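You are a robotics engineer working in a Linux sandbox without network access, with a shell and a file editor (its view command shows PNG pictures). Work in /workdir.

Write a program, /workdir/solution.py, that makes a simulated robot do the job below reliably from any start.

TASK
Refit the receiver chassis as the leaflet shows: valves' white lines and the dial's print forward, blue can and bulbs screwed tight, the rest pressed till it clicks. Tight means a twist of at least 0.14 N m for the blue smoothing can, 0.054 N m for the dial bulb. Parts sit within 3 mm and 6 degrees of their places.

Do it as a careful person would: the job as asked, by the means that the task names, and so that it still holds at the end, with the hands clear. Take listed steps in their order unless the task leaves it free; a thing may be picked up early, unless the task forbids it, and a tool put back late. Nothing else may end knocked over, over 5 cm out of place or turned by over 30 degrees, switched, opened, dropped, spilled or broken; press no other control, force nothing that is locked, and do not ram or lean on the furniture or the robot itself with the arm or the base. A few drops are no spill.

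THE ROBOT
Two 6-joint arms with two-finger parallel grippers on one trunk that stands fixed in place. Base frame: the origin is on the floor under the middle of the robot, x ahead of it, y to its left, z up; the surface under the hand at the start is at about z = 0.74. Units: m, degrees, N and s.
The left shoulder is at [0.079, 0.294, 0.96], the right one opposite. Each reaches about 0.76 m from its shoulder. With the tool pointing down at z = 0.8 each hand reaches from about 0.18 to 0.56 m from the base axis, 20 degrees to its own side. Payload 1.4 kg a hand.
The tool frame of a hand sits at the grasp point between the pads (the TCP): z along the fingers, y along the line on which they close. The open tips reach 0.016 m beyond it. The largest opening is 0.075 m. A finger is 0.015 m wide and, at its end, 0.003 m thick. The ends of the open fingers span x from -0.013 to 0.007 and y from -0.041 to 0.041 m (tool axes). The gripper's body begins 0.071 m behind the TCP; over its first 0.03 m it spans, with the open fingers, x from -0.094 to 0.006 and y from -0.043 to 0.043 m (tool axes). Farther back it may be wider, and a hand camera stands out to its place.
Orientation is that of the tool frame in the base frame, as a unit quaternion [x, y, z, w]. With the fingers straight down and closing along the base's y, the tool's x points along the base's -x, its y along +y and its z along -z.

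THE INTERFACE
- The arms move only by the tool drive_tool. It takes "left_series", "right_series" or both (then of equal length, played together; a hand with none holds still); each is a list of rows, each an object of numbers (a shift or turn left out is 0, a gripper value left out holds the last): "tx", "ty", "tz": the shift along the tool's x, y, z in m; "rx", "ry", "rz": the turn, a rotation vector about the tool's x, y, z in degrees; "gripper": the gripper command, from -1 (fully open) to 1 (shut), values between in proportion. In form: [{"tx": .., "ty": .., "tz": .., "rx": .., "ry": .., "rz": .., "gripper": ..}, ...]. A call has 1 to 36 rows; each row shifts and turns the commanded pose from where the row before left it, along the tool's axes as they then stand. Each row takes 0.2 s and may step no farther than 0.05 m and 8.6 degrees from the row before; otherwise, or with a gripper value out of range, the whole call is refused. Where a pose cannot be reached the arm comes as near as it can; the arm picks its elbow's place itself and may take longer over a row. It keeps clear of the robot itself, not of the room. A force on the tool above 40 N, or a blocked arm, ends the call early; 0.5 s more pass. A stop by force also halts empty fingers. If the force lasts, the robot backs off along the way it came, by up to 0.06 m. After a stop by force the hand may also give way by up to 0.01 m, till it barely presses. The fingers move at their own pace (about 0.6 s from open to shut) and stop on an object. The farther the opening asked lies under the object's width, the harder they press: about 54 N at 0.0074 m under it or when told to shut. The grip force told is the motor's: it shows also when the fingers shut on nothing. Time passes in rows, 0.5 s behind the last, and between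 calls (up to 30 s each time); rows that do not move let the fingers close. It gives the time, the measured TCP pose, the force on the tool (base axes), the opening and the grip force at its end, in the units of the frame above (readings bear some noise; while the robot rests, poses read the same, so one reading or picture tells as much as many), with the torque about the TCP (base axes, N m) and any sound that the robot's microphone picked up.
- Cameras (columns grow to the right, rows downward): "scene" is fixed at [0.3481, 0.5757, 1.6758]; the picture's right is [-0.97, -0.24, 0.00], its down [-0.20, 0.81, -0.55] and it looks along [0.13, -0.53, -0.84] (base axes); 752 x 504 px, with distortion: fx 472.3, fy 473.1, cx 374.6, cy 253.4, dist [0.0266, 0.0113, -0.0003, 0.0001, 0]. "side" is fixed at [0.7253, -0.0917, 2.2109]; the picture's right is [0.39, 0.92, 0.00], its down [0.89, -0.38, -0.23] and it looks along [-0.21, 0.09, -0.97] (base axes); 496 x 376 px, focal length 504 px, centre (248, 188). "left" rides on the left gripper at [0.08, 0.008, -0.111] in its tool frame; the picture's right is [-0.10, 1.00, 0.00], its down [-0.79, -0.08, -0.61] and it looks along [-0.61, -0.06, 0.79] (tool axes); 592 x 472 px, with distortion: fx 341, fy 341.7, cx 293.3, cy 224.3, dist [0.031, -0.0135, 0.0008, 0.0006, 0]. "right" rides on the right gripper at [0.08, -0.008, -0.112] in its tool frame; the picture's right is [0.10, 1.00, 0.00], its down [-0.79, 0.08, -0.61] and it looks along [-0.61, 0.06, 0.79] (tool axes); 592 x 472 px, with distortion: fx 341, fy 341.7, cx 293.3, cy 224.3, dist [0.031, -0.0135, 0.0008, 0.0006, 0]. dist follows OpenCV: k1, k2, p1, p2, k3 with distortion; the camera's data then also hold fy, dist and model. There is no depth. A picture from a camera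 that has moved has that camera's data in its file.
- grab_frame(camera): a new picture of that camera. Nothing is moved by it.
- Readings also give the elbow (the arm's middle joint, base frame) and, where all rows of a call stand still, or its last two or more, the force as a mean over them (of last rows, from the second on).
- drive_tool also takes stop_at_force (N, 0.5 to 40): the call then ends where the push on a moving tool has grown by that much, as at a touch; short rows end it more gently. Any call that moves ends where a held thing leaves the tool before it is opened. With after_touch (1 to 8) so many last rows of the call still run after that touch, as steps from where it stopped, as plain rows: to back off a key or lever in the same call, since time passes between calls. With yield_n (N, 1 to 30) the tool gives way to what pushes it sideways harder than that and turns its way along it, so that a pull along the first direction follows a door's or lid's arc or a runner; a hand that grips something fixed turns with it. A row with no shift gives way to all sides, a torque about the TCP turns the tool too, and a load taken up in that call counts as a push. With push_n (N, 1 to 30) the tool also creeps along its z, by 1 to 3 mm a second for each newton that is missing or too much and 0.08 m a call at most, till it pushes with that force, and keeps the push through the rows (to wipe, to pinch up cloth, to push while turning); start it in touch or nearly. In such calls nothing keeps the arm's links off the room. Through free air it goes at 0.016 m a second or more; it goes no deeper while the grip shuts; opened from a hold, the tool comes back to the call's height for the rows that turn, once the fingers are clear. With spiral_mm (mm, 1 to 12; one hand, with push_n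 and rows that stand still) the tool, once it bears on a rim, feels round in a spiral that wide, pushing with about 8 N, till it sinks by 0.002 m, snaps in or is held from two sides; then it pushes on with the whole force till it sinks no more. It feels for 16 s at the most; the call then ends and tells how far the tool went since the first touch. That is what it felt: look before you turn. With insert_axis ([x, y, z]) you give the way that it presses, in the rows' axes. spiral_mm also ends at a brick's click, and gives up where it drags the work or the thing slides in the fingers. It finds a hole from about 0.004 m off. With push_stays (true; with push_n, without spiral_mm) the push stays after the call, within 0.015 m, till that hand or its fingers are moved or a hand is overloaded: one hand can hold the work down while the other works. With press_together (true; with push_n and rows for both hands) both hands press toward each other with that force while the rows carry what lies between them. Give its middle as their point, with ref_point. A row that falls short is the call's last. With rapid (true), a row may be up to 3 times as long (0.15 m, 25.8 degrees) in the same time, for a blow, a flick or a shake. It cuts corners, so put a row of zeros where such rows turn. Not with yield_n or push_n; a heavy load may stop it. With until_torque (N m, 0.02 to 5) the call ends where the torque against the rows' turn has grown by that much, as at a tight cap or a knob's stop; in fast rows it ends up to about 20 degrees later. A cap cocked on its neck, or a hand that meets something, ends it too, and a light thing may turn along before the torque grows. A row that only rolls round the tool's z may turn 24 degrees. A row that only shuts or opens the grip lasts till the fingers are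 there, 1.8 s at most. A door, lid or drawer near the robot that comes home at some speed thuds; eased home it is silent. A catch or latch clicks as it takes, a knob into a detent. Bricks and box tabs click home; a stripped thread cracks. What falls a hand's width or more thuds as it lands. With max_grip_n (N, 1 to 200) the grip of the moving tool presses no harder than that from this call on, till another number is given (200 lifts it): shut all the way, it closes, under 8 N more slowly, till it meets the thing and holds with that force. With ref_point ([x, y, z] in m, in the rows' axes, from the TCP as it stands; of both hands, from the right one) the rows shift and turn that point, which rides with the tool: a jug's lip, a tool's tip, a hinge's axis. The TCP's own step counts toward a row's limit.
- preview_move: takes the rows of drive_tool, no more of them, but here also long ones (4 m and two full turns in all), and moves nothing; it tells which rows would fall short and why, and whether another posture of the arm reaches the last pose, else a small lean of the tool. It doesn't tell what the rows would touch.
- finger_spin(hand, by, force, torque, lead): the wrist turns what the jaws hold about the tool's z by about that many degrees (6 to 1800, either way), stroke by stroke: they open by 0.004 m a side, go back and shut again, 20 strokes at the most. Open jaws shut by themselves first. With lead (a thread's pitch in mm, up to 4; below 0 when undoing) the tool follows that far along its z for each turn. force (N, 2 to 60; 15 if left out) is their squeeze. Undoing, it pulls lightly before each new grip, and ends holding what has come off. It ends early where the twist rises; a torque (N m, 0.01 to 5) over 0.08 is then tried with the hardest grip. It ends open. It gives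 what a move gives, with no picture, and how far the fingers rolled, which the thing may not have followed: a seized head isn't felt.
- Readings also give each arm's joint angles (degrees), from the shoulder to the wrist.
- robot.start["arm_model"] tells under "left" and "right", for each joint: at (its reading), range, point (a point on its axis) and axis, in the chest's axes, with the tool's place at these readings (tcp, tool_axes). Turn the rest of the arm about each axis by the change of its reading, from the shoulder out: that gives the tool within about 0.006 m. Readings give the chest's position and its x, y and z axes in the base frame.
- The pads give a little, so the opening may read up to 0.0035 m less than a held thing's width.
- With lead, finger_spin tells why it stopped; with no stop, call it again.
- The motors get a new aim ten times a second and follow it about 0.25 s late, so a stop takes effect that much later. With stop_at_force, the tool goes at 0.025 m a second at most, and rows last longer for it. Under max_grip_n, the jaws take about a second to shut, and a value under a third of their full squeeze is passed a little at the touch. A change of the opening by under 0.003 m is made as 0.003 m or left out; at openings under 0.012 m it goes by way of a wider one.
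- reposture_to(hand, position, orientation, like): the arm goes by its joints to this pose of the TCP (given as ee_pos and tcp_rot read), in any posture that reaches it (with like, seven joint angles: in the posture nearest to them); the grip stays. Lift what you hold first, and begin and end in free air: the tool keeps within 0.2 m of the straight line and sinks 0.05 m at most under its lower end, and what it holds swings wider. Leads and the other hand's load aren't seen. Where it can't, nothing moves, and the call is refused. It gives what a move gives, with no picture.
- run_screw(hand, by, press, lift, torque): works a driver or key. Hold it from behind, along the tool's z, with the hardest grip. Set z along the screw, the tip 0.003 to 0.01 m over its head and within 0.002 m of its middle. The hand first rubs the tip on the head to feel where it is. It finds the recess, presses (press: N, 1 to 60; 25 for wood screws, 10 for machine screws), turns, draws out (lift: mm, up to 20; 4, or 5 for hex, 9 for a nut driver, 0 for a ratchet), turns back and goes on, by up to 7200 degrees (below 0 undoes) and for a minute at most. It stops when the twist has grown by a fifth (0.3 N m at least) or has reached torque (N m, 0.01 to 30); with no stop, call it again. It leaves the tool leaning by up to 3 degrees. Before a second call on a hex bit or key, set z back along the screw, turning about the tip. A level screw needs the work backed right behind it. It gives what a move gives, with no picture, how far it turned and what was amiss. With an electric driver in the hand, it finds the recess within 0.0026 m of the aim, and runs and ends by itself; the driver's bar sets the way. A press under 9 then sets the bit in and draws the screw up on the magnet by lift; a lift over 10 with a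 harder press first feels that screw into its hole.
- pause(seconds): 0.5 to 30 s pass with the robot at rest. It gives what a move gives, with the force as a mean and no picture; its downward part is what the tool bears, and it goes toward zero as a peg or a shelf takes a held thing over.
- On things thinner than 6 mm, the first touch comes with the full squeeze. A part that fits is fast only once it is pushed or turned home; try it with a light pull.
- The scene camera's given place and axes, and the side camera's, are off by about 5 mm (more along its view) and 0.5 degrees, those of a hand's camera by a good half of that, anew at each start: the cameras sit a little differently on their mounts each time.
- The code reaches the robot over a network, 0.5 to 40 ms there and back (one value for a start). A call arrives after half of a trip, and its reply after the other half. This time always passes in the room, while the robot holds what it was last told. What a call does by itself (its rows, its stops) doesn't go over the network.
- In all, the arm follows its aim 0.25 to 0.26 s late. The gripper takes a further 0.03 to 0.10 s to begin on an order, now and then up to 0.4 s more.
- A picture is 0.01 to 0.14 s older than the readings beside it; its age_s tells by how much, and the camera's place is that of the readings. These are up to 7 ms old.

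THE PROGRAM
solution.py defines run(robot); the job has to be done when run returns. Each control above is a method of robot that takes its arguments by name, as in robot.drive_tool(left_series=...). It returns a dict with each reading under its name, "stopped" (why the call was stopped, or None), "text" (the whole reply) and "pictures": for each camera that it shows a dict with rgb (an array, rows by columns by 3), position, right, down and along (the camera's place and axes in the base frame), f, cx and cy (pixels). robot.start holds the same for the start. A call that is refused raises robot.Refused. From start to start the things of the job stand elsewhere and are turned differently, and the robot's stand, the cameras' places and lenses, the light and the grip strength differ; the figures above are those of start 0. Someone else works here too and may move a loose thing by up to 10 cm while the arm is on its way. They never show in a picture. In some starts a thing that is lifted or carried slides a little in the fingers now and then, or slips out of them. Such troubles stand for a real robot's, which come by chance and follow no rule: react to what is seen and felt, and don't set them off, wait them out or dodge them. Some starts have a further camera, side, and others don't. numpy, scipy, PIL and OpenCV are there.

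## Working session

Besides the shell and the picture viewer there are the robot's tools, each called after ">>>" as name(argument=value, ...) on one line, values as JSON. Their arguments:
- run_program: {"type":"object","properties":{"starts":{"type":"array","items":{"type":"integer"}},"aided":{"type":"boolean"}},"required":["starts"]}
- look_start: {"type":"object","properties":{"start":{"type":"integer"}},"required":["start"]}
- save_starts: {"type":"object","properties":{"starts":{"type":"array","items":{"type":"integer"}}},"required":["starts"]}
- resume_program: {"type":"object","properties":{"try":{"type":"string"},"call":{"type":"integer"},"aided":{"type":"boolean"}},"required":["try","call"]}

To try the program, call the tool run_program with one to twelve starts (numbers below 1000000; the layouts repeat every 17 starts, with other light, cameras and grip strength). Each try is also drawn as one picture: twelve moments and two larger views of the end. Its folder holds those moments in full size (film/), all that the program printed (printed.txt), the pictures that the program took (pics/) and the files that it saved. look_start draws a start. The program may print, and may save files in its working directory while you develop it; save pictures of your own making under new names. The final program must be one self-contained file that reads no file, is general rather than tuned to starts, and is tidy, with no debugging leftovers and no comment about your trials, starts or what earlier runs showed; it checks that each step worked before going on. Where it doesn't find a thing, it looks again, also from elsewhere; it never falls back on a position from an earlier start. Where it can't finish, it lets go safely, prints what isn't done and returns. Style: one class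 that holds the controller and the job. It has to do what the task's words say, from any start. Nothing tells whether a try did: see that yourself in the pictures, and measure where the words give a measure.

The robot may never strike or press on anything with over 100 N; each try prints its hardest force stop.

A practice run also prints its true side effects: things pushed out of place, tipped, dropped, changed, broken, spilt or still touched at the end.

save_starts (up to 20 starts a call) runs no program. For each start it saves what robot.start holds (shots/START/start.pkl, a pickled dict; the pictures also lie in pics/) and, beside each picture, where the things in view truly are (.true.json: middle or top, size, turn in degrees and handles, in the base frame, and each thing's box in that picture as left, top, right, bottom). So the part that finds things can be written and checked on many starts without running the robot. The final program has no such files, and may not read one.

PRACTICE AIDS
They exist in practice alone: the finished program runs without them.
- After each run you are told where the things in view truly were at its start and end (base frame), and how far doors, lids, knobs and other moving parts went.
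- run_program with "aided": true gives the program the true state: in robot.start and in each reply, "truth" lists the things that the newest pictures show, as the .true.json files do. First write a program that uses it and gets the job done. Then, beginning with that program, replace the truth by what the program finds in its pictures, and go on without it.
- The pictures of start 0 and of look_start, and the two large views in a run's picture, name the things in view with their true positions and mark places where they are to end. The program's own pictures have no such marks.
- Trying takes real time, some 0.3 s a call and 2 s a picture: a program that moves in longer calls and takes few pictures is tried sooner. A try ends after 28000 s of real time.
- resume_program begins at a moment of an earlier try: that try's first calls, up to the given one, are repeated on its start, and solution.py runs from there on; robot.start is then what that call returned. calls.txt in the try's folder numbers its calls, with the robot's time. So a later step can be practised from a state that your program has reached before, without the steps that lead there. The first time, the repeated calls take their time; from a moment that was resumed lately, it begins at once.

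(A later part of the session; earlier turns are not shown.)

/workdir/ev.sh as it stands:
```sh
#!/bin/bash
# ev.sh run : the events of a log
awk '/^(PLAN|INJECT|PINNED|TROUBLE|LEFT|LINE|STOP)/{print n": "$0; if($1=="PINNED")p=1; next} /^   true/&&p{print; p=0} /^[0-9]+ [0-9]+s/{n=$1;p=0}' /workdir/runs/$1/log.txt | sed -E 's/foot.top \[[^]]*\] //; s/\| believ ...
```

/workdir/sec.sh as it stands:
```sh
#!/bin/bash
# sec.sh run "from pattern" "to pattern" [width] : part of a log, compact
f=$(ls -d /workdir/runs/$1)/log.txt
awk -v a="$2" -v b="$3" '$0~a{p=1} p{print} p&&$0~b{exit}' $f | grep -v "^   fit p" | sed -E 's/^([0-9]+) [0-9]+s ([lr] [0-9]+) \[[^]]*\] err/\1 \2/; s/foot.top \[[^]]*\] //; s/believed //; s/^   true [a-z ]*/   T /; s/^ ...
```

```bash
cd /workdir && ./ev.sh 033_start18 150 | awk '$2=="PINNED"{split($0,a,"] "); split(a[2],b," "); if(b[1]+0<0.22) next} {print}' | sed -E 's/stops so far: [0-9]+//; s/; the commanded.*//; s/stopped in row [0-9]+//' | awk -F: '$1>640' | head -150
```

```text
657: STOP   (right hand): the arm was blocked (hand on something outside)
662: STOP right : row 26 (row 26: the arm would meet the robot's body; short by 0.009 m and 0.0 degrees) 
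709: PINNED [689 6 795] 0.25 [686 -42 757] t93/93
834: STOP   (right hand): the arm was blocked (forearm on something outside)
876: LINE red valve True 18.8 [16.0]
876: PLAN red valve fitting left lean 30 turn -22 yaw 0.0 ease 0.99
883: LINE red valve True 16.2 [16.0]
885: INJECT red valve 2 22 [507 226 803]
900: PINNED [534 206 770] 0.46 [536 208 770] t92/-35
900: PLAN red valve changing left lean 120 turn 8 yaw -7.5 ease 0.58 [291 78 755] tilt 90 to -44
907: LINE red valve True 59.5 [-37.0]
917: PLAN red valve fitting left lean 70 turn -22 yaw 0.0 ease -0.12
917: PLAN red valve changing left lean 70 turn 8 yaw 112.5 ease 0.97 [320 50 740] tilt 0 to 0
933: PINNED [312 49 770] 0.55 [316 42 754] t93/-40
933: PLAN red valve changing left lean 80 turn 0 yaw -135.0 ease 0.94 [320 50 740] tilt 0 to 0
940: LINE red valve True 54.5 [-42.0]
950: PLAN red valve fitting left lean 30 turn -30 yaw 0.0 ease 0.98
957: LINE red valve True 4.7 [4.0]
973: LEFT red valve snap
973: PLAN first screen fitting left lean 35 turn 15 yaw -30.0 ease 1.00
984: INJECT first screen 6 26 [446 392 869]
994: STOP left : row 5 (row 5: the arm would meet the robot's body; short by 0.023 m and 1.0 degrees) 
1001: STOP left : row 5 (row 5: the arm would meet the robot's body; short by 0.019 m and 1.0 degrees) 
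1022: PINNED [745 246 792] 0.30 [778 242 750] t87/6
1022: PLAN first screen fitting left lean -0 turn -180 yaw 0.0 ease -2.00
1022: PLAN first screen changing left lean 130 turn -52 yaw 52.5 ease -0.02 [298 71 760] tilt 90 to -44
1036: PLAN first screen fitting left lean -0 turn -180 yaw 0.0 ease -2.00
1043: PLAN first screen fitting left lean -0 turn -180 yaw 0.0 ease -2.00
1051: PLAN first screen fitting left lean -0 turn -180 yaw 0.0 ease -2.00
1051: PLAN first screen changing left lean -130 turn -98 yaw -82.5 ease -0.17 [290 41 760] tilt 90 to 16
1054: STOP heard: pop   (left hand): the arm was blocked (hand on something outside)
1064: PLAN first screen fitting left lean -0 turn -180 yaw 0.0 ease -2.00
1067: PLAN second screen fitting left lean 50 turn -15 yaw -15.0 ease 0.98
1076: INJECT second screen 5 26 [664 347 851]
1088: STOP left : row 5 (row 5: the arm would meet the robot's body; short by 0.021 m and 1.0 degrees) 
1097: STOP left : row 5 (row 5: the arm would meet the robot's body; short by 0.02 m and 1.0 degrees) 
1114: STOP left : row 5 (row 5: the arm would meet the robot's body; short by 0.019 m and 1.0 degrees) 
1121: STOP left : row 5 (row 5: the arm would meet the robot's body; short by 0.02 m and 1.0 degrees) 
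1141: PINNED [742 -89 775] 0.23 [750 -94 776] t90/-68
1148: PINNED [747 1 784] 0.25 [741 -7 785] t90/-115
1157: PINNED [745 -135 775] 0.27 [747 -88 774] t93/83
1157: PLAN second screen fitting right lean 110 turn -98 yaw 90.0 ease -0.36
1157: PLAN second screen changing right lean 90 turn -75 yaw 165.0 ease -0.10 [320 50 740] tilt 0 to 0
1176: STOP left : row 5 (row 5: the arm would meet the robot's body; short by 0.023 m and 1.0 degrees) 
1183: STOP left : row 5 (row 5: the arm would meet the robot's body; short by 0.021 m and 1.0 degrees) 
1198: STOP left : row 5 (row 5: the arm would meet the robot's body; short by 0.022 m and 1.0 degrees) 
1205: STOP left : row 5 (row 5: the arm would meet the robot's body; short by 0.019 m and 1.0 degrees) 
1225: PINNED [745 -113 784] 0.29 [753 -112 781] t92/74
1225: PLAN second screen fitting right lean 110 turn -60 yaw 37.5 ease -0.13
1225: PLAN second screen changing right lean 110 turn -60 yaw 67.5 ease -0.13 [290 41 760] tilt 90 to 16
1237: STOP left : row 5 (row 5: the arm would meet the robot's body; short by 0.022 m and 1.0 degrees) 
1244: STOP left : row 5 (row 5: the arm would meet the robot's body; short by 0.018 m and 1.0 degrees) 
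1259: STOP left : row 5 (row 5: the arm would meet the robot's body; short by 0.02 m and 1.0 degrees) 
1266: STOP left : row 5 (row 5: the arm would meet the robot's body; short by 0.02 m and 1.0 degrees) 
1286: PINNED [745 -113 784] 0.28 [753 -112 780] t92/74
1286: PLAN second screen fitting right lean 110 turn -60 yaw 37.5 ease -0.13
1286: PLAN second screen changing right lean 100 turn -82 yaw 75.0 ease -0.09 [298 71 760] tilt 90 to -44
1290: STOP   (right hand): the arm was blocked
1300: STOP left : row 5 (row 5: the arm would meet the robot's body; short by 0.022 m and 1.0 degrees) 
1307: STOP left : row 5 (row 5: the arm would meet the robot's body; short by 0.017 m and 1.0 degrees) 
1320: PLAN second screen fitting right lean 100 turn -68 yaw 157.5 ease -0.13
1320: PLAN second screen changing right lean 110 turn -52 yaw 60.0 ease -0.13 [290 41 760] tilt 90 to 16
1341: STOP left : row 5 (row 5: the arm would meet the robot's body; short by 0.022 m and 1.0 degrees) 
1348: STOP left : row 5 (row 5: the arm would meet the robot's body; short by 0.018 m and 1.0 degrees) 
1363: STOP left : row 5 (row 5: the arm would meet the robot's body; short by 0.021 m and 1.0 degrees) 
1370: STOP left : row 5 (row 5: the arm would meet the robot's body; short by 0.02 m and 1.0 degrees) 
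1391: PINNED [745 7 775] 0.31 [776 3 782] t90/57
1391: PLAN second screen fitting left lean -70 turn 105 yaw -15.0 ease -0.53
1391: PLAN first coil can fitting right lean 50 turn 8 yaw 30.0 ease 0.94
1405: INJECT first coil can 4 26 [619 -227 834]
1414: STOP left : row 5 (row 5: the arm would meet the robot's body; short by 0.023 m and 1.0 degrees) 
1421: STOP left : row 5 (row 5: the arm would meet the robot's body; short by 0.02 m and 1.0 degrees) 
1437: PINNED [613 -292 788] 0.43 [619 -294 779] t0/0
1437: PLAN first coil can fitting right lean 50 turn 0 yaw 37.5 ease 0.91
1459: LEFT first coil can snap
1459: PLAN second coil can fitting right lean 35 turn 8 yaw 15.0 ease 1.00
1485: PINNED [659 -224 772] 0.44 [666 -223 767] t109/6
1485: PLAN second coil can fitting right lean -0 turn -180 yaw 0.0 ease -2.00
1485: PLAN second coil can changing right lean -120 turn -60 yaw -112.5 ease -0.09 [328 -82 757] tilt 90 to 104
1487: STOP   (right hand): the arm was blocked (forearm on something outside)
1506: STOP left : row 5 (row 5: the arm would meet the robot's body; short by 0.021 m and 1.0 degrees) 
1513: STOP left : row 5 (row 5: the arm would meet the robot's body; short by 0.018 m and 1.0 degrees) 
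1526: PLAN second coil can fitting right lean -0 turn -180 yaw 0.0 ease -2.00
1526: PLAN second coil can changing right lean -120 turn -60 yaw -112.5 ease -0.12 [328 -82 757] tilt 90 to 104
1529: STOP   (right hand): the arm was blocked (hand on something outside)
1544: STOP left : row 5 (row 5: the arm would meet the robot's body; short by 0.02 m and 1.0 degrees) 
1551: STOP left : row 5 (row 5: the arm would meet the robot's body; short by 0.02 m and 1.0 degrees) 
1564: PLAN second coil can fitting right lean -0 turn -180 yaw 0.0 ease -2.00
1564: PLAN second coil can changing right lean -120 turn -60 yaw -112.5 ease -0.12 [328 -82 757] tilt 90 to 104
1567: STOP   (right hand): the arm was blocked (forearm on something outside)
1580: STOP left : row 5 (row 5: the arm would meet the robot's body; short by 0.022 m and 1.0 degrees) 
1586: STOP left : row 5 (row 5: the arm would meet the robot's body; short by 0.019 m and 1.0 degrees) 
1599: PLAN second coil can fitting right lean -0 turn -180 yaw 0.0 ease -2.00
1599: PLAN second coil can changing right lean -120 turn -60 yaw -112.5 ease -0.12 [328 -82 757] tilt 90 to 104
1602: STOP   (right hand): the arm was blocked
1615: STOP left : row 5 (row 5: the arm would meet the robot's body; short by 0.022 m and 1.0 degrees) 
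1622: STOP left : row 5 (row 5: the arm would meet the robot's body; short by 0.019 m and 1.0 degrees) 
1635: PLAN second coil can fitting right lean -0 turn -180 yaw 0.0 ease -2.00
1635: PLAN second coil can changing right lean -120 turn -60 yaw -112.5 ease -0.12 [328 -82 757] tilt 90 to 104
1653: LINE black valve False -9.2 [-32.0]
1653: LINE glass valve False -9.2 [-25.0]
1655: STOP left : row 5 (row 5: the arm would meet the robot's body; short by 0.022 m and 1.0 degrees) 
1662: STOP left : row 5 (row 5: the arm would meet the robot's body; short by 0.021 m and 1.0 degrees) 
1683: PINNED [610 213 776] 0.44 [625 210 758] t110/-18
1683: PLAN black valve changing left lean 130 turn 8 yaw -7.5 ease 0.65 [289 80 755] tilt 90 to -44
1692: LINE black valve True 95.4 [-32.0]
1702: PLAN black valve fitting left lean 70 turn 8 yaw 0.0 ease 0.95
1712: LINE glass valve False -9.2 [-25.0]
1714: STOP left : row 5 (row 5: the arm would meet the robot's body; short by 0.024 m and 1.0 degrees) 
1721: STOP left : row 5 (row 5: the arm would meet the robot's body; short by 0.018 m and 1.0 degrees) 
1742: PINNED [309 45 770] 0.60 [316 38 755] t93/-43
1742: PLAN black valve changing left lean 80 turn 0 yaw -135.0 ease 0.95 [320 50 740] tilt 0 to 0
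1749: LINE black valve True 50.4 [-44.0]
1759: PLAN black valve fitting left lean 35 turn -38 yaw 0.0 ease 0.99
1766: LINE black valve True 3.9 [4.0]
1768: INJECT black valve 6 19 [368 12 834]
1777: LINE glass valve False -9.2 [-25.0]
1779: STOP left : row 5 (row 5: the arm would meet the robot's body; short by 0.025 m and 1.0 degrees) 
1786: STOP left : row 5 (row 5: the arm would meet the robot's body; short by 0.019 m and 1.0 degrees) 
1807: PINNED [370 7 770] 0.41 [366 12 784] t0/0
1809: LINE black valve True 4.0 [3.0]
1809: PLAN black valve fitting left lean 35 turn -45 yaw 0.0 ease 0.99
1816: LINE black valve True 2.2 [2.0]
1828: LEFT black valve snap
1830: LINE glass valve True -25.2 [-25.0]
1830: PLAN glass valve fitting left lean 30 turn 0 yaw 0.0 ease 0.97
1837: LINE glass valve True -24.2 [-25.0]
1839: INJECT glass valve 2 29 [578 282 808]
1848: STOP left : row 5 (row 5: the arm would meet the robot's body; short by 0.022 m and 1.0 degrees) 
1855: STOP left : row 5 (row 5: the arm would meet the robot's body; short by 0.016 m and 1.0 degrees) 
1876: LINE glass valve False 0.0 [-8.0]
1878: LINE glass valve False -0.0 [-8.0]
1880: LINE glass valve False 0.0 [-8.0]
1902: PINNED [634 270 770] 0.24 [635 277 760] t110/-9
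1902: PLAN glass valve changing left lean 130 turn 22 yaw -22.5 ease 0.57 [288 81 755] tilt 90 to -44
1915: LINE glass valve True -141.8 [-8.0]
1925: PLAN glass valve fitting left lean 70 turn 22 yaw 0.0 ease 0.80
1936: LINE glass valve True -131.5 [-43.0]
1957: LEFT glass valve snap
1957: PLAN grey valve fitting left lean 25 turn -45 yaw 0.0 ease 0.94
1964: LINE grey valve True 0.6 [0.0]
1966: INJECT grey valve 1 25 [515 293 787]
1977: STOP left : row 5 (row 5: the arm would meet the robot's body; short by 0.018 m and 1.0 degrees) 
1984: STOP left : row 5 (row 5: the arm would meet the robot's body; short by 0.017 m and 1.0 degrees) 
2005: PINNED [556 277 770] 0.66 [557 277 769] t95/-7
2005: PLAN grey valve changing left lean 110 turn 0 yaw 0.0 ease 1.00 [293 76 755] tilt 90 to -44
2014: LINE grey valve True 97.0 [-13.0]
2024: PLAN grey valve fitting left lean 70 turn -15 yaw 0.0 ease 0.99
2040: STOP left : row 5 (row 5: the arm would meet the robot's body; short by 0.021 m and 1.0 degrees) 
2047: STOP left : row 5 (row 5: the arm would meet the robot's body; short by 0.02 m and 1.0 degrees) 
```

```bash
cd /workdir && ./ev.sh 033_start18 150 | awk '$2=="PINNED"{split($0,a,"] "); split(a[2],b," "); if(b[1]+0<0.22) next} {print}' | sed -E 's/stops so far: [0-9]+//; s/; the commanded.*//; s/stopped in row [0-9]+//' | awk -F: '$1>2050' | grep -v "robot's body" | head -60; grep -c TROUBLE runs/033_start18/log.txt; grep -m3 TROUBLE runs/033_start18/log.txt; sed -n '/call 90[0-9])/,/^92[2-9] /p' runs/033_start18/log.txt | grep "true\|  p9\|===\|TROUB" | cut -c1-170
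```

```text
2068: PINNED [314 45 770] 0.47 [320 43 749] t94/-43
2068: PLAN grey valve changing left lean 100 turn 0 yaw 0.0 ease 0.42 [293 76 755] tilt 90 to -44
2077: LINE grey valve True 62.9 [-44.0]
2087: PLAN grey valve fitting left lean 70 turn -15 yaw 0.0 ease 0.99
2131: PINNED [315 45 770] 0.48 [320 43 749] t94/-43
2131: PLAN grey valve changing left lean 100 turn 0 yaw 0.0 ease 0.42 [293 76 755] tilt 90 to -44
2140: LINE grey valve True 63.2 [-46.0]
2150: PLAN grey valve fitting left lean 70 turn -15 yaw 0.0 ease 0.99
2194: PINNED [316 46 770] 0.55 [317 42 756] t93/-40
2194: PLAN grey valve changing left lean 80 turn 0 yaw -135.0 ease 0.94 [320 50 740] tilt 0 to 0
2203: LINE grey valve True 56.6 [-42.0]
2213: PLAN grey valve fitting left lean 30 turn -38 yaw 0.0 ease 0.99
2220: LINE grey valve True 6.4 [6.0]
2234: LEFT grey valve snap
2234: PLAN blue can fitting right lean 20 turn 8 yaw 7.5 ease 0.99
2279: PINNED [554 -300 771] 0.69 [552 -298 770] t88/-40
2279: PLAN blue can fitting right lean 70 turn 68 yaw -45.0 ease -0.15
2279: PLAN blue can changing right lean 90 turn 22 yaw -22.5 ease 0.96 [295 -74 756] tilt 90 to 44
2314: PLAN blue can fitting right lean 80 turn 22 yaw 0.0 ease -0.07
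2314: PLAN blue can changing right lean 90 turn 22 yaw -22.5 ease 0.96 [295 -74 756] tilt 90 to 44
2334: PLAN blue can fitting right lean 80 turn 15 yaw 7.5 ease 1.00
2345: INJECT blue can 15 38 [398 -53 902]
2403: PINNED [262 265 771] 0.71 [252 258 756] t90/27
2403: PLAN blue can fitting left lean 50 turn 0 yaw -15.0 ease 0.96
2424: LEFT blue can 
2424: PLAN blue can turning right lean 25 turn 90 yaw 0 skew 0 sweep 90.0 ease 0.55
2508: LEFT blue can 
2508: PLAN tuning drum fitting left lean -0 turn 8 yaw 82.5 ease 0.45
2536: LEFT tuning drum snap
2536: PLAN voltage plug fitting right lean -0 turn -90 yaw 30.0 ease 0.85
2583: PLAN voltage plug fitting right lean -0 turn -90 yaw 30.0 ease 0.85
2599: INJECT voltage plug 2 22 [556 -223 802]
2659: PINNED [607 -283 766] 0.75 [608 -286 766] t87/157
2659: PLAN voltage plug fitting right lean -50 turn -180 yaw 105.0 ease 0.87
2680: LEFT voltage plug snap
2680: PLAN first bulb fitting right lean 30 turn 15 yaw 30.0 ease 0.85
2691: INJECT first bulb 2 30 [494 -219 809]
2747: PINNED [489 -228 770] 0.28 [496 -227 760] t24/160
2747: PLAN first bulb fitting right lean 30 turn -180 yaw 225.0 ease 0.37
2795: PLAN first bulb fitting right lean 30 turn -180 yaw 225.0 ease 0.23
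2854: PINNED [497 -224 768] 0.30 [498 -229 761] t93/108
2854: PLAN first bulb fitting right lean 30 turn 8 yaw 37.5 ease -0.11
2854: PLAN first bulb changing right lean -80 turn -180 yaw 0.0 ease 0.16 [331 -39 748] tilt 90 to -136
2916: PINNED [485 -220 770] 0.27 [491 -218 761] t24/167
2916: PLAN first bulb fitting right lean 30 turn -172 yaw 217.5 ease 0.53
2934: LEFT first bulb 
2934: PLAN first bulb turning left lean 5 turn 68 yaw 0 skew 0 sweep 180.0 ease 0.76
2971: LEFT first bulb 
2971: PLAN second bulb fitting right lean 5 turn 8 yaw 22.5 ease 1.00
2981: INJECT second bulb 6 21 [495 -250 853]
3041: PINNED [475 -255 763] 0.51 [477 -255 761] t83/-115
3041: PLAN second bulb fitting right lean -0 turn -172 yaw 142.5 ease -0.14
3041: PLAN second bulb changing right lean -80 turn -180 yaw 0.0 ease 0.15 [324 -65 748] tilt 90 to 104
3089: PLAN second bulb fitting right lean -0 turn 8 yaw 75.0 ease -0.15
3089: PLAN second bulb changing right lean -80 turn -180 yaw 0.0 ease 0.14 [324 -65 748] tilt 90 to 104
3111: PLAN second bulb fitting left lean -20 turn -135 yaw -30.0 ease -0.07
3111: PLAN second bulb changing right lean -80 turn -180 yaw 0.0 ease -0.03 [331 -39 748] tilt 90 to -136
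3187: PINNED [283 -261 768] 0.62 [267 -277 746] t83/-78
3187: PLAN second bulb fitting right lean -0 turn -45 yaw 15.0 ease -0.10
3187: PLAN second bulb changing right lean 90 turn 0 yaw 0.0 ease 0.30 [309 -61 748] tilt 90 to 44
0
=== set_down red valve (call 908)
      p910l off [-335.0 -39.0] h 54.0 tilt 90.5 ch 0.56 held 0.51
   true red valve [317 53 795] foot/top [0.777, 0.812] yaw -43.0 tilt 91 | believed [320.6 50.4 793.6] yaw -137.6 tilt 90.5 
      p912l off [-334.8 -39.4] h 27.5 tilt 89.4 ch 0.62 held 0.50
   true red valve [317 53 769] foot/top [0.751, 0.786] yaw -43.0 tilt 90 | believed [320.8 50.0 767.9] yaw -128.9 tilt 89.4 
      p914l off [-333.8 -39.0] h 20.2 tilt 89.8 ch 0.64 held 0.47
   true red valve [318 53 761] foot/top [0.744, 0.778] yaw -44.0 tilt 90 | believed [321.5 50.1 760.3] yaw -132.3 tilt 89.8 
      p918l red valve 0.17 in hand [5.3 40.9 55.3]
      p920l red valve 0.17 in hand [-32.4 -0.7 91.2]
```

```bash
cd /workdir && ./sec.sh 033_start18 "^3041 " "^3135 " 150 | grep -v "^SEEK" | head -90
```

```text
3041 r 13 z891.9 [-.9 0 -1.3 -.1 .3 .0] F [2 0 -0] [-.02 .03 .01] gap 74.6 .0  {'hardest press of base, trunk or arm so far': '44 N'}
 p3042r second bulb .00 in hand [42317.6 -1010.6 499078.7]
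PINNED [475 -255 763] .51 [477 -255 761] t83/-115
 T [474 -259 760] yaw 65 tilt 81 | [477.3 -254.7 760.7] yaw -121 tilt 83.0 
PLAN second bulb fitting right lean -0 turn -172 yaw 142 skew 0 sweep 0 ease -.14
PLAN second bulb changing right lean -80 turn -180 yaw .0 skew 0 sweep 0 ease .15 [324 -65 748] tilt 90 to 104
3043 r 16 z848.1 [-1.2 .2 -1.2 .1 .3 0] F [1 -0 1] [-.02 .01 -.01] gap 28.9 .1  {'hardest press of base, trunk or arm so far': '44 N'}
 p3044r second bulb .57 in hand [.8 -3.3 88.9]
3047 r 14 z904.1 [.3 .1 -.8 .4 .1 .1] F [1 -0 -0] [-.04 -.03 .00] gap 28.9 .0  {'hardest press of base, trunk or arm so far': '44 N'}
3048 r 17 z977.2 [.3 .2 -.2 0 -.1 .2] F [1 1 0] [-.02 -.02 .00] gap 28.9 .0  {'hardest press of base, trunk or arm so far': '44 N'}
3051 l 12 z915.4 [-.8 -.3 -.4 .1 .3 .0] F [-1 -0 -1] [.02 -.03 .02] gap 74.5 .1  {'hardest press of base, trunk or arm so far': '44 N'}
 p3052l second bulb .00 in hand [90.5 -627.0 121.4]
STOP left hand out of reach, approached as far as the arm can: row 5 (row 5: the arm would meet the robot's body; short by .023 m and 1.0 degrees) sto
3054 l 13 z927.5 [33.2 3.8 10.4 -.2 .2 -1.3] F [-1 0 -1] [.00 -.02 .02] gap 74.5 .1  {'hardest press of base, trunk or arm so far': '44 N'}
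 p3055l second bulb .00 in hand [16.8 -651.0 171.1]
3056 l 18 z918.7 [.5 .3 1.4 0 -.2 -.1] F [1 -0 -0] [-.01 -.02 .06] gap 74.5 .1  {'hardest press of base, trunk or arm so far': '44 N'}
 p3057l second bulb .00 in hand [225.5 -612.3 59.5]
3058 l 14 z914.8 [-.2 .2 -.3 .0 .0 .0] F [-1 -0 -0] [-.04 -.01 .01] gap 74.5 .0  {'hardest press of base, trunk or arm so far': '44 N'}
 p3059l second bulb .00 in hand [-96.8 -465.6 207.1]
STOP left hand out of reach, approached as far as the arm can: row 5 (row 5: the arm would meet the robot's body; short by .017 m and 1.0 degrees) sto
3061 l 13 z926.5 [27.2 -5.1 9.5 .3 .0 1.7] F [-0 -0 -0] [.01 -.03 .01] gap 74.5 .0  {'hardest press of base, trunk or arm so far': '44 N'}
 p3062l second bulb .54 in hand [-264.4 -409.0 297.6]
3063 l 18 z916.6 [-.2 1.2 -.4 .0 .2 0] F [1 0 1] [.00 .00 -.01] gap 74.5 .1  {'hardest press of base, trunk or arm so far': '44 N'}
 p3064l second bulb .00 in hand [87.1 -495.0 122.4]
3065 l 14 z918.8 [0 -.1 .6 .2 -.1 0] F [2 -1 -0] [.00 -.03 .02] gap 74.5 .0  {'hardest press of base, trunk or arm so far': '44 N'}
 p3066l second bulb .42 in hand [-145.0 -266.5 232.6]
3067 l 12 z917.2 [.1 -.4 -.1 .1 -.1 0] F [1 0 1] [-.01 .01 .00] gap 74.5 .1  {'hardest press of base, trunk or arm so far': '44 N'}
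 p3068l second bulb .49 in hand [-314.1 -108.5 311.6]
3069 l 16 z917.2 [0 .1 -1.2 .0 .2 0] F [-0 0 0] [.04 .02 .01] gap 74.5 .0  {'hardest press of base, trunk or arm so far': '44 N'}
 p3070l second bulb .00 in hand [9.3 -352.6 172.6]
3071 l 17 z917.8 [.4 -.2 .5 -.1 0 0] F [-1 -0 -1] [.03 -.06 .00] gap 74.5 .0  {'hardest press of base, trunk or arm so far': '44 N'}
 p3072l second bulb .00 in hand [94.5 -626.6 123.2]
STOP left hand out of reach, approached as far as the arm can: row 5 (row 5: the arm would meet the robot's body; short by .021 m and 1.0 degrees) sto
3074 l 13 z928.4 [33.9 4.4 11.8 -.1 -.2 -1.4] F [0 -1 1] [-.01 .00 .00] gap 74.5 .1  {'hardest press of base, trunk or arm so far': '44 N'}
 p3075l second bulb .00 in hand [16.6 -652.3 169.8]
3076 l 18 z914.9 [.1 -.3 -1.7 .1 .2 -.2] F [-7 -0 -2] [-.02 -.03 -.01] gap 74.5 .1  {'hardest press of base, trunk or arm so far': '44 N'}
 p3077l second bulb .00 in hand [222.9 -612.9 56.1]
3078 l 14 z918.2 [.0 -.4 .4 .0 .1 -.1] F [0 0 -0] [-.02 -.01 .00] gap 74.5 .0  {'hardest press of base, trunk or arm so far': '44 N'}
 p3079l second bulb .00 in hand [-94.4 -464.3 212.4]
STOP left hand out of reach, approached as far as the arm can: row 5 (row 5: the arm would meet the robot's body; short by .019 m and 1.0 degrees) sto
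3081 l 13 z925.7 [27.9 -4.5 9.5 -.1 -.3 1.6] F [0 1 0] [.01 .01 .02] gap 74.5 .0  {'hardest press of base, trunk or arm so far': '44 N'}
 p3082l second bulb .54 in hand [-261.5 -410.4 299.8]
3083 l 18 z917.4 [.8 .1 .8 .1 -.2 -.1] F [1 -0 1] [-.01 .03 -.01] gap 74.5 .2  {'hardest press of base, trunk or arm so far': '44 N'}
 p3084l second bulb .00 in hand [87.3 -494.2 121.7]
3085 l 14 z917.0 [-.1 .1 0 .1 .0 .0] F [-1 0 0] [.02 -.04 .00] gap 74.5 .0  {'hardest press of base, trunk or arm so far': '44 N'}
 p3086l second bulb .43 in hand [-146.2 -269.0 231.5]
3087 l 12 z917.6 [.1 -.3 .1 .2 0 -.1] F [-0 0 -0] [-.02 .01 .01] gap 74.5 .0  {'hardest press of base, trunk or arm so far': '44 N'}
 p3088l second bulb .54 in hand [-315.1 -106.2 311.3]
3089 l 16 z918.4 [-.1 .4 .2 -.1 .2 .0] F [-1 -0 0] [-.02 -.02 -.01] gap 74.5 .0  {'hardest press of base, trunk or arm so far': '44 N'}
 p3090l second bulb .00 in hand [11.6 -352.9 173.6]
PLAN second bulb fitting right lean -0 turn 8 yaw 75 skew 0 sweep 0 ease -.15
PLAN second bulb changing right lean -80 turn -180 yaw .0 skew 0 sweep 0 ease .14 [324 -65 748] tilt 90 to 104
3091 l 19 z983.1 [.5 .4 .4 .1 0 .0] F [0 0 0] [-.04 -.01 .04] gap 74.5 .1  {'hardest press of base, trunk or arm so far': '44 N'}
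3092 r 17 z848.4 [-.7 -.3 -.3 0 .2 -.2] F [-1 -0 -1] [.01 .00 .02] gap 28.9 .0  {'hardest press of base, trunk or arm so far': '44 N'}
 p3093r second bulb .53 in hand [-1.4 -1.6 89.3]
3094 r 13 z771.6 [-.5 -.2 .6 .1 .1 -.1] F [-2 0 -0] [.01 .01 .02] gap 28.9 .0  {'hardest press of base, trunk or arm so far': '44 N'}
 p3095r second bulb .51 in hand [-4.0 -.9 13.4]
3096 r 7 z770.9 [.7 .5 1.1 .0 0 .0] F [4 -0 -1] [.02 .04 .01] gap 28.9 .0  {'hardest press of base, trunk or arm so far': '44 N'}
 p3097r second bulb .53 in hand [-2.5 .4 12.7]
3098 r 7 z769.6 [.0 -.4 .2 .1 -.1 -.2] F [0 1 -0] [.01 .04 .06] gap 28.9 .1  {'hardest press of base, trunk or arm so far': '44 N'}
 p3099r second bulb .53 in hand [-3.5 -.1 12.0]
3100 r 1 z769.7 [0 -.7 .3 .1 -.1 -.2] F [0 0 1] [.00 -.05 .01] gap 13.4 57.2  {'hardest press of base, trunk or arm so far': '44 N'}
3101 r 12 z796.7 [-.2 0 -.6 .1 .1 0] F [0 0 0] [-.04 -.02 .01] gap 13.4 57.0  {'hardest press of base, trunk or arm so far': '44 N'}
 p3102r off [10.0 -131.8] h 45.7 tilt 83.1 ch .59 held .43
 T [474 -259 787] yaw 66 tilt 81 | [477.6 -253.8 787.6] yaw -123 tilt 83.1 
=== set_down second bulb (call 3102)
3103 r 31 z796.1 [-.7 -.6 -.1 -.1 .1 -.1] F [-0 -0 -1] [.01 .00 .01] gap 13.4 57.0  {'hardest press of base, trunk or arm so far': '44 N'}
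 p3104r off [-158.5 34.1] h 46.3 tilt 90.2 ch .72 held .32
 T [317 -53 787] yaw -77 tilt 88 | [319.0 -52.1 786.3] yaw -136 tilt 90.2 
3105 r 9 z770.4 [-.7 -.6 .9 -.1 0 0] F [-0 -1 -1] [.00 .01 .00] gap 13.4 56.9  {'hardest press of base, trunk or arm so far': '44 N'}
 p3106r off [-158.3 36.1] h 20.8 tilt 90.1 ch .72 held .34
 T [317 -51 762] yaw -77 tilt 88 | [319.2 -50.1 760.8] yaw -12 tilt 90.1 
3107 r 7 z761.5 [-.6 -.7 .6 -.1 .0 0] F [-1 -1 0] [.04 .02 .02] gap 13.4 56.6  {'hardest press of base, trunk or arm so far': '44 N'}
 p3108r off [-157.7 36.3] h 12.3 tilt 90.2 ch .71 held .38
 T [318 -51 753] yaw -77 tilt 88 | [319.8 -49.9 752.3] yaw -100 tilt 90.2 
3109 r 11 z755.9 [1.1 1.2 3.6 .3 -.1 -.1] F [0 -1 1] [.01 -.02 .04] gap 13.4 57.0  {'hardest press of base, trunk or arm so far': '44 N'}
3110 r 1 z756.1 [3.2 2.4 3.8 .3 -.5 -.2] F [1 1 2] [-.04 .03 .02] gap 29.6 .1  {'hardest press of base, trunk or arm so far': '44 N'}
3111 r 11 z807.1 [.4 -.2 1.3 .1 .0 -.2] F [2 2 -1] [-.03 .03 -.01] gap 29.6 .1  {'hardest press of base, trunk or arm so far': '44 N'}
 p3112r second bulb .57 in hand [2.0 -3.9 63.0]
PLAN second bulb fitting left lean -20 turn -135 yaw -30 skew 0 sweep 0 ease -.07
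PLAN second bulb changing right lean -80 turn -180 yaw .0 skew 0 sweep 0 ease -.03 [331 -39 748] tilt 90 to -136
3113 r 9 z849.1 [.5 .4 1.2 .1 -.1 .0] F [-0 1 0] [.00 .00 -.03] gap 29.6 .1  {'hardest press of base, trunk or arm so far': '44 N'}
 p3114r second bulb .57 in hand [27.3 -1.3 101.2]
3115 r 14 z756.0 [.2 -.2 1.6 .1 .0 -.1] F [-0 -0 1] [.00 .00 -.02] gap 29.6 .0  {'hardest press of base, trunk or arm so far': '44 N'}
 p3116r second bulb .53 in hand [12.0 1.9 9.9]
3117 r 7 z756.0 [0 .9 2.1 .2 .1 -.2] F [-0 -0 1] [-.01 .00 .04] gap 29.6 .1  {'hardest press of base, trunk or arm so far': '44 N'}
 p3118r second bulb .55 in hand [10.4 .4 10.3]
3119 r 7 z756.1 [1.0 1.4 2.7 .3 0 -.1] F [0 0 1] [-.05 .02 .01] gap 29.6 .0  {'hardest press of base, trunk or arm so far': '44 N'}
 p3120r second bulb .54 in hand [11.0 -.7 10.4]
3121 r 7 z756.1 [1.5 1.5 3.2 .3 .1 -.1] F [-0 -0 1] [-.01 .04 -.01] gap 29.6 .0  {'hardest press of base, trunk or arm so far': '44 N'}
```

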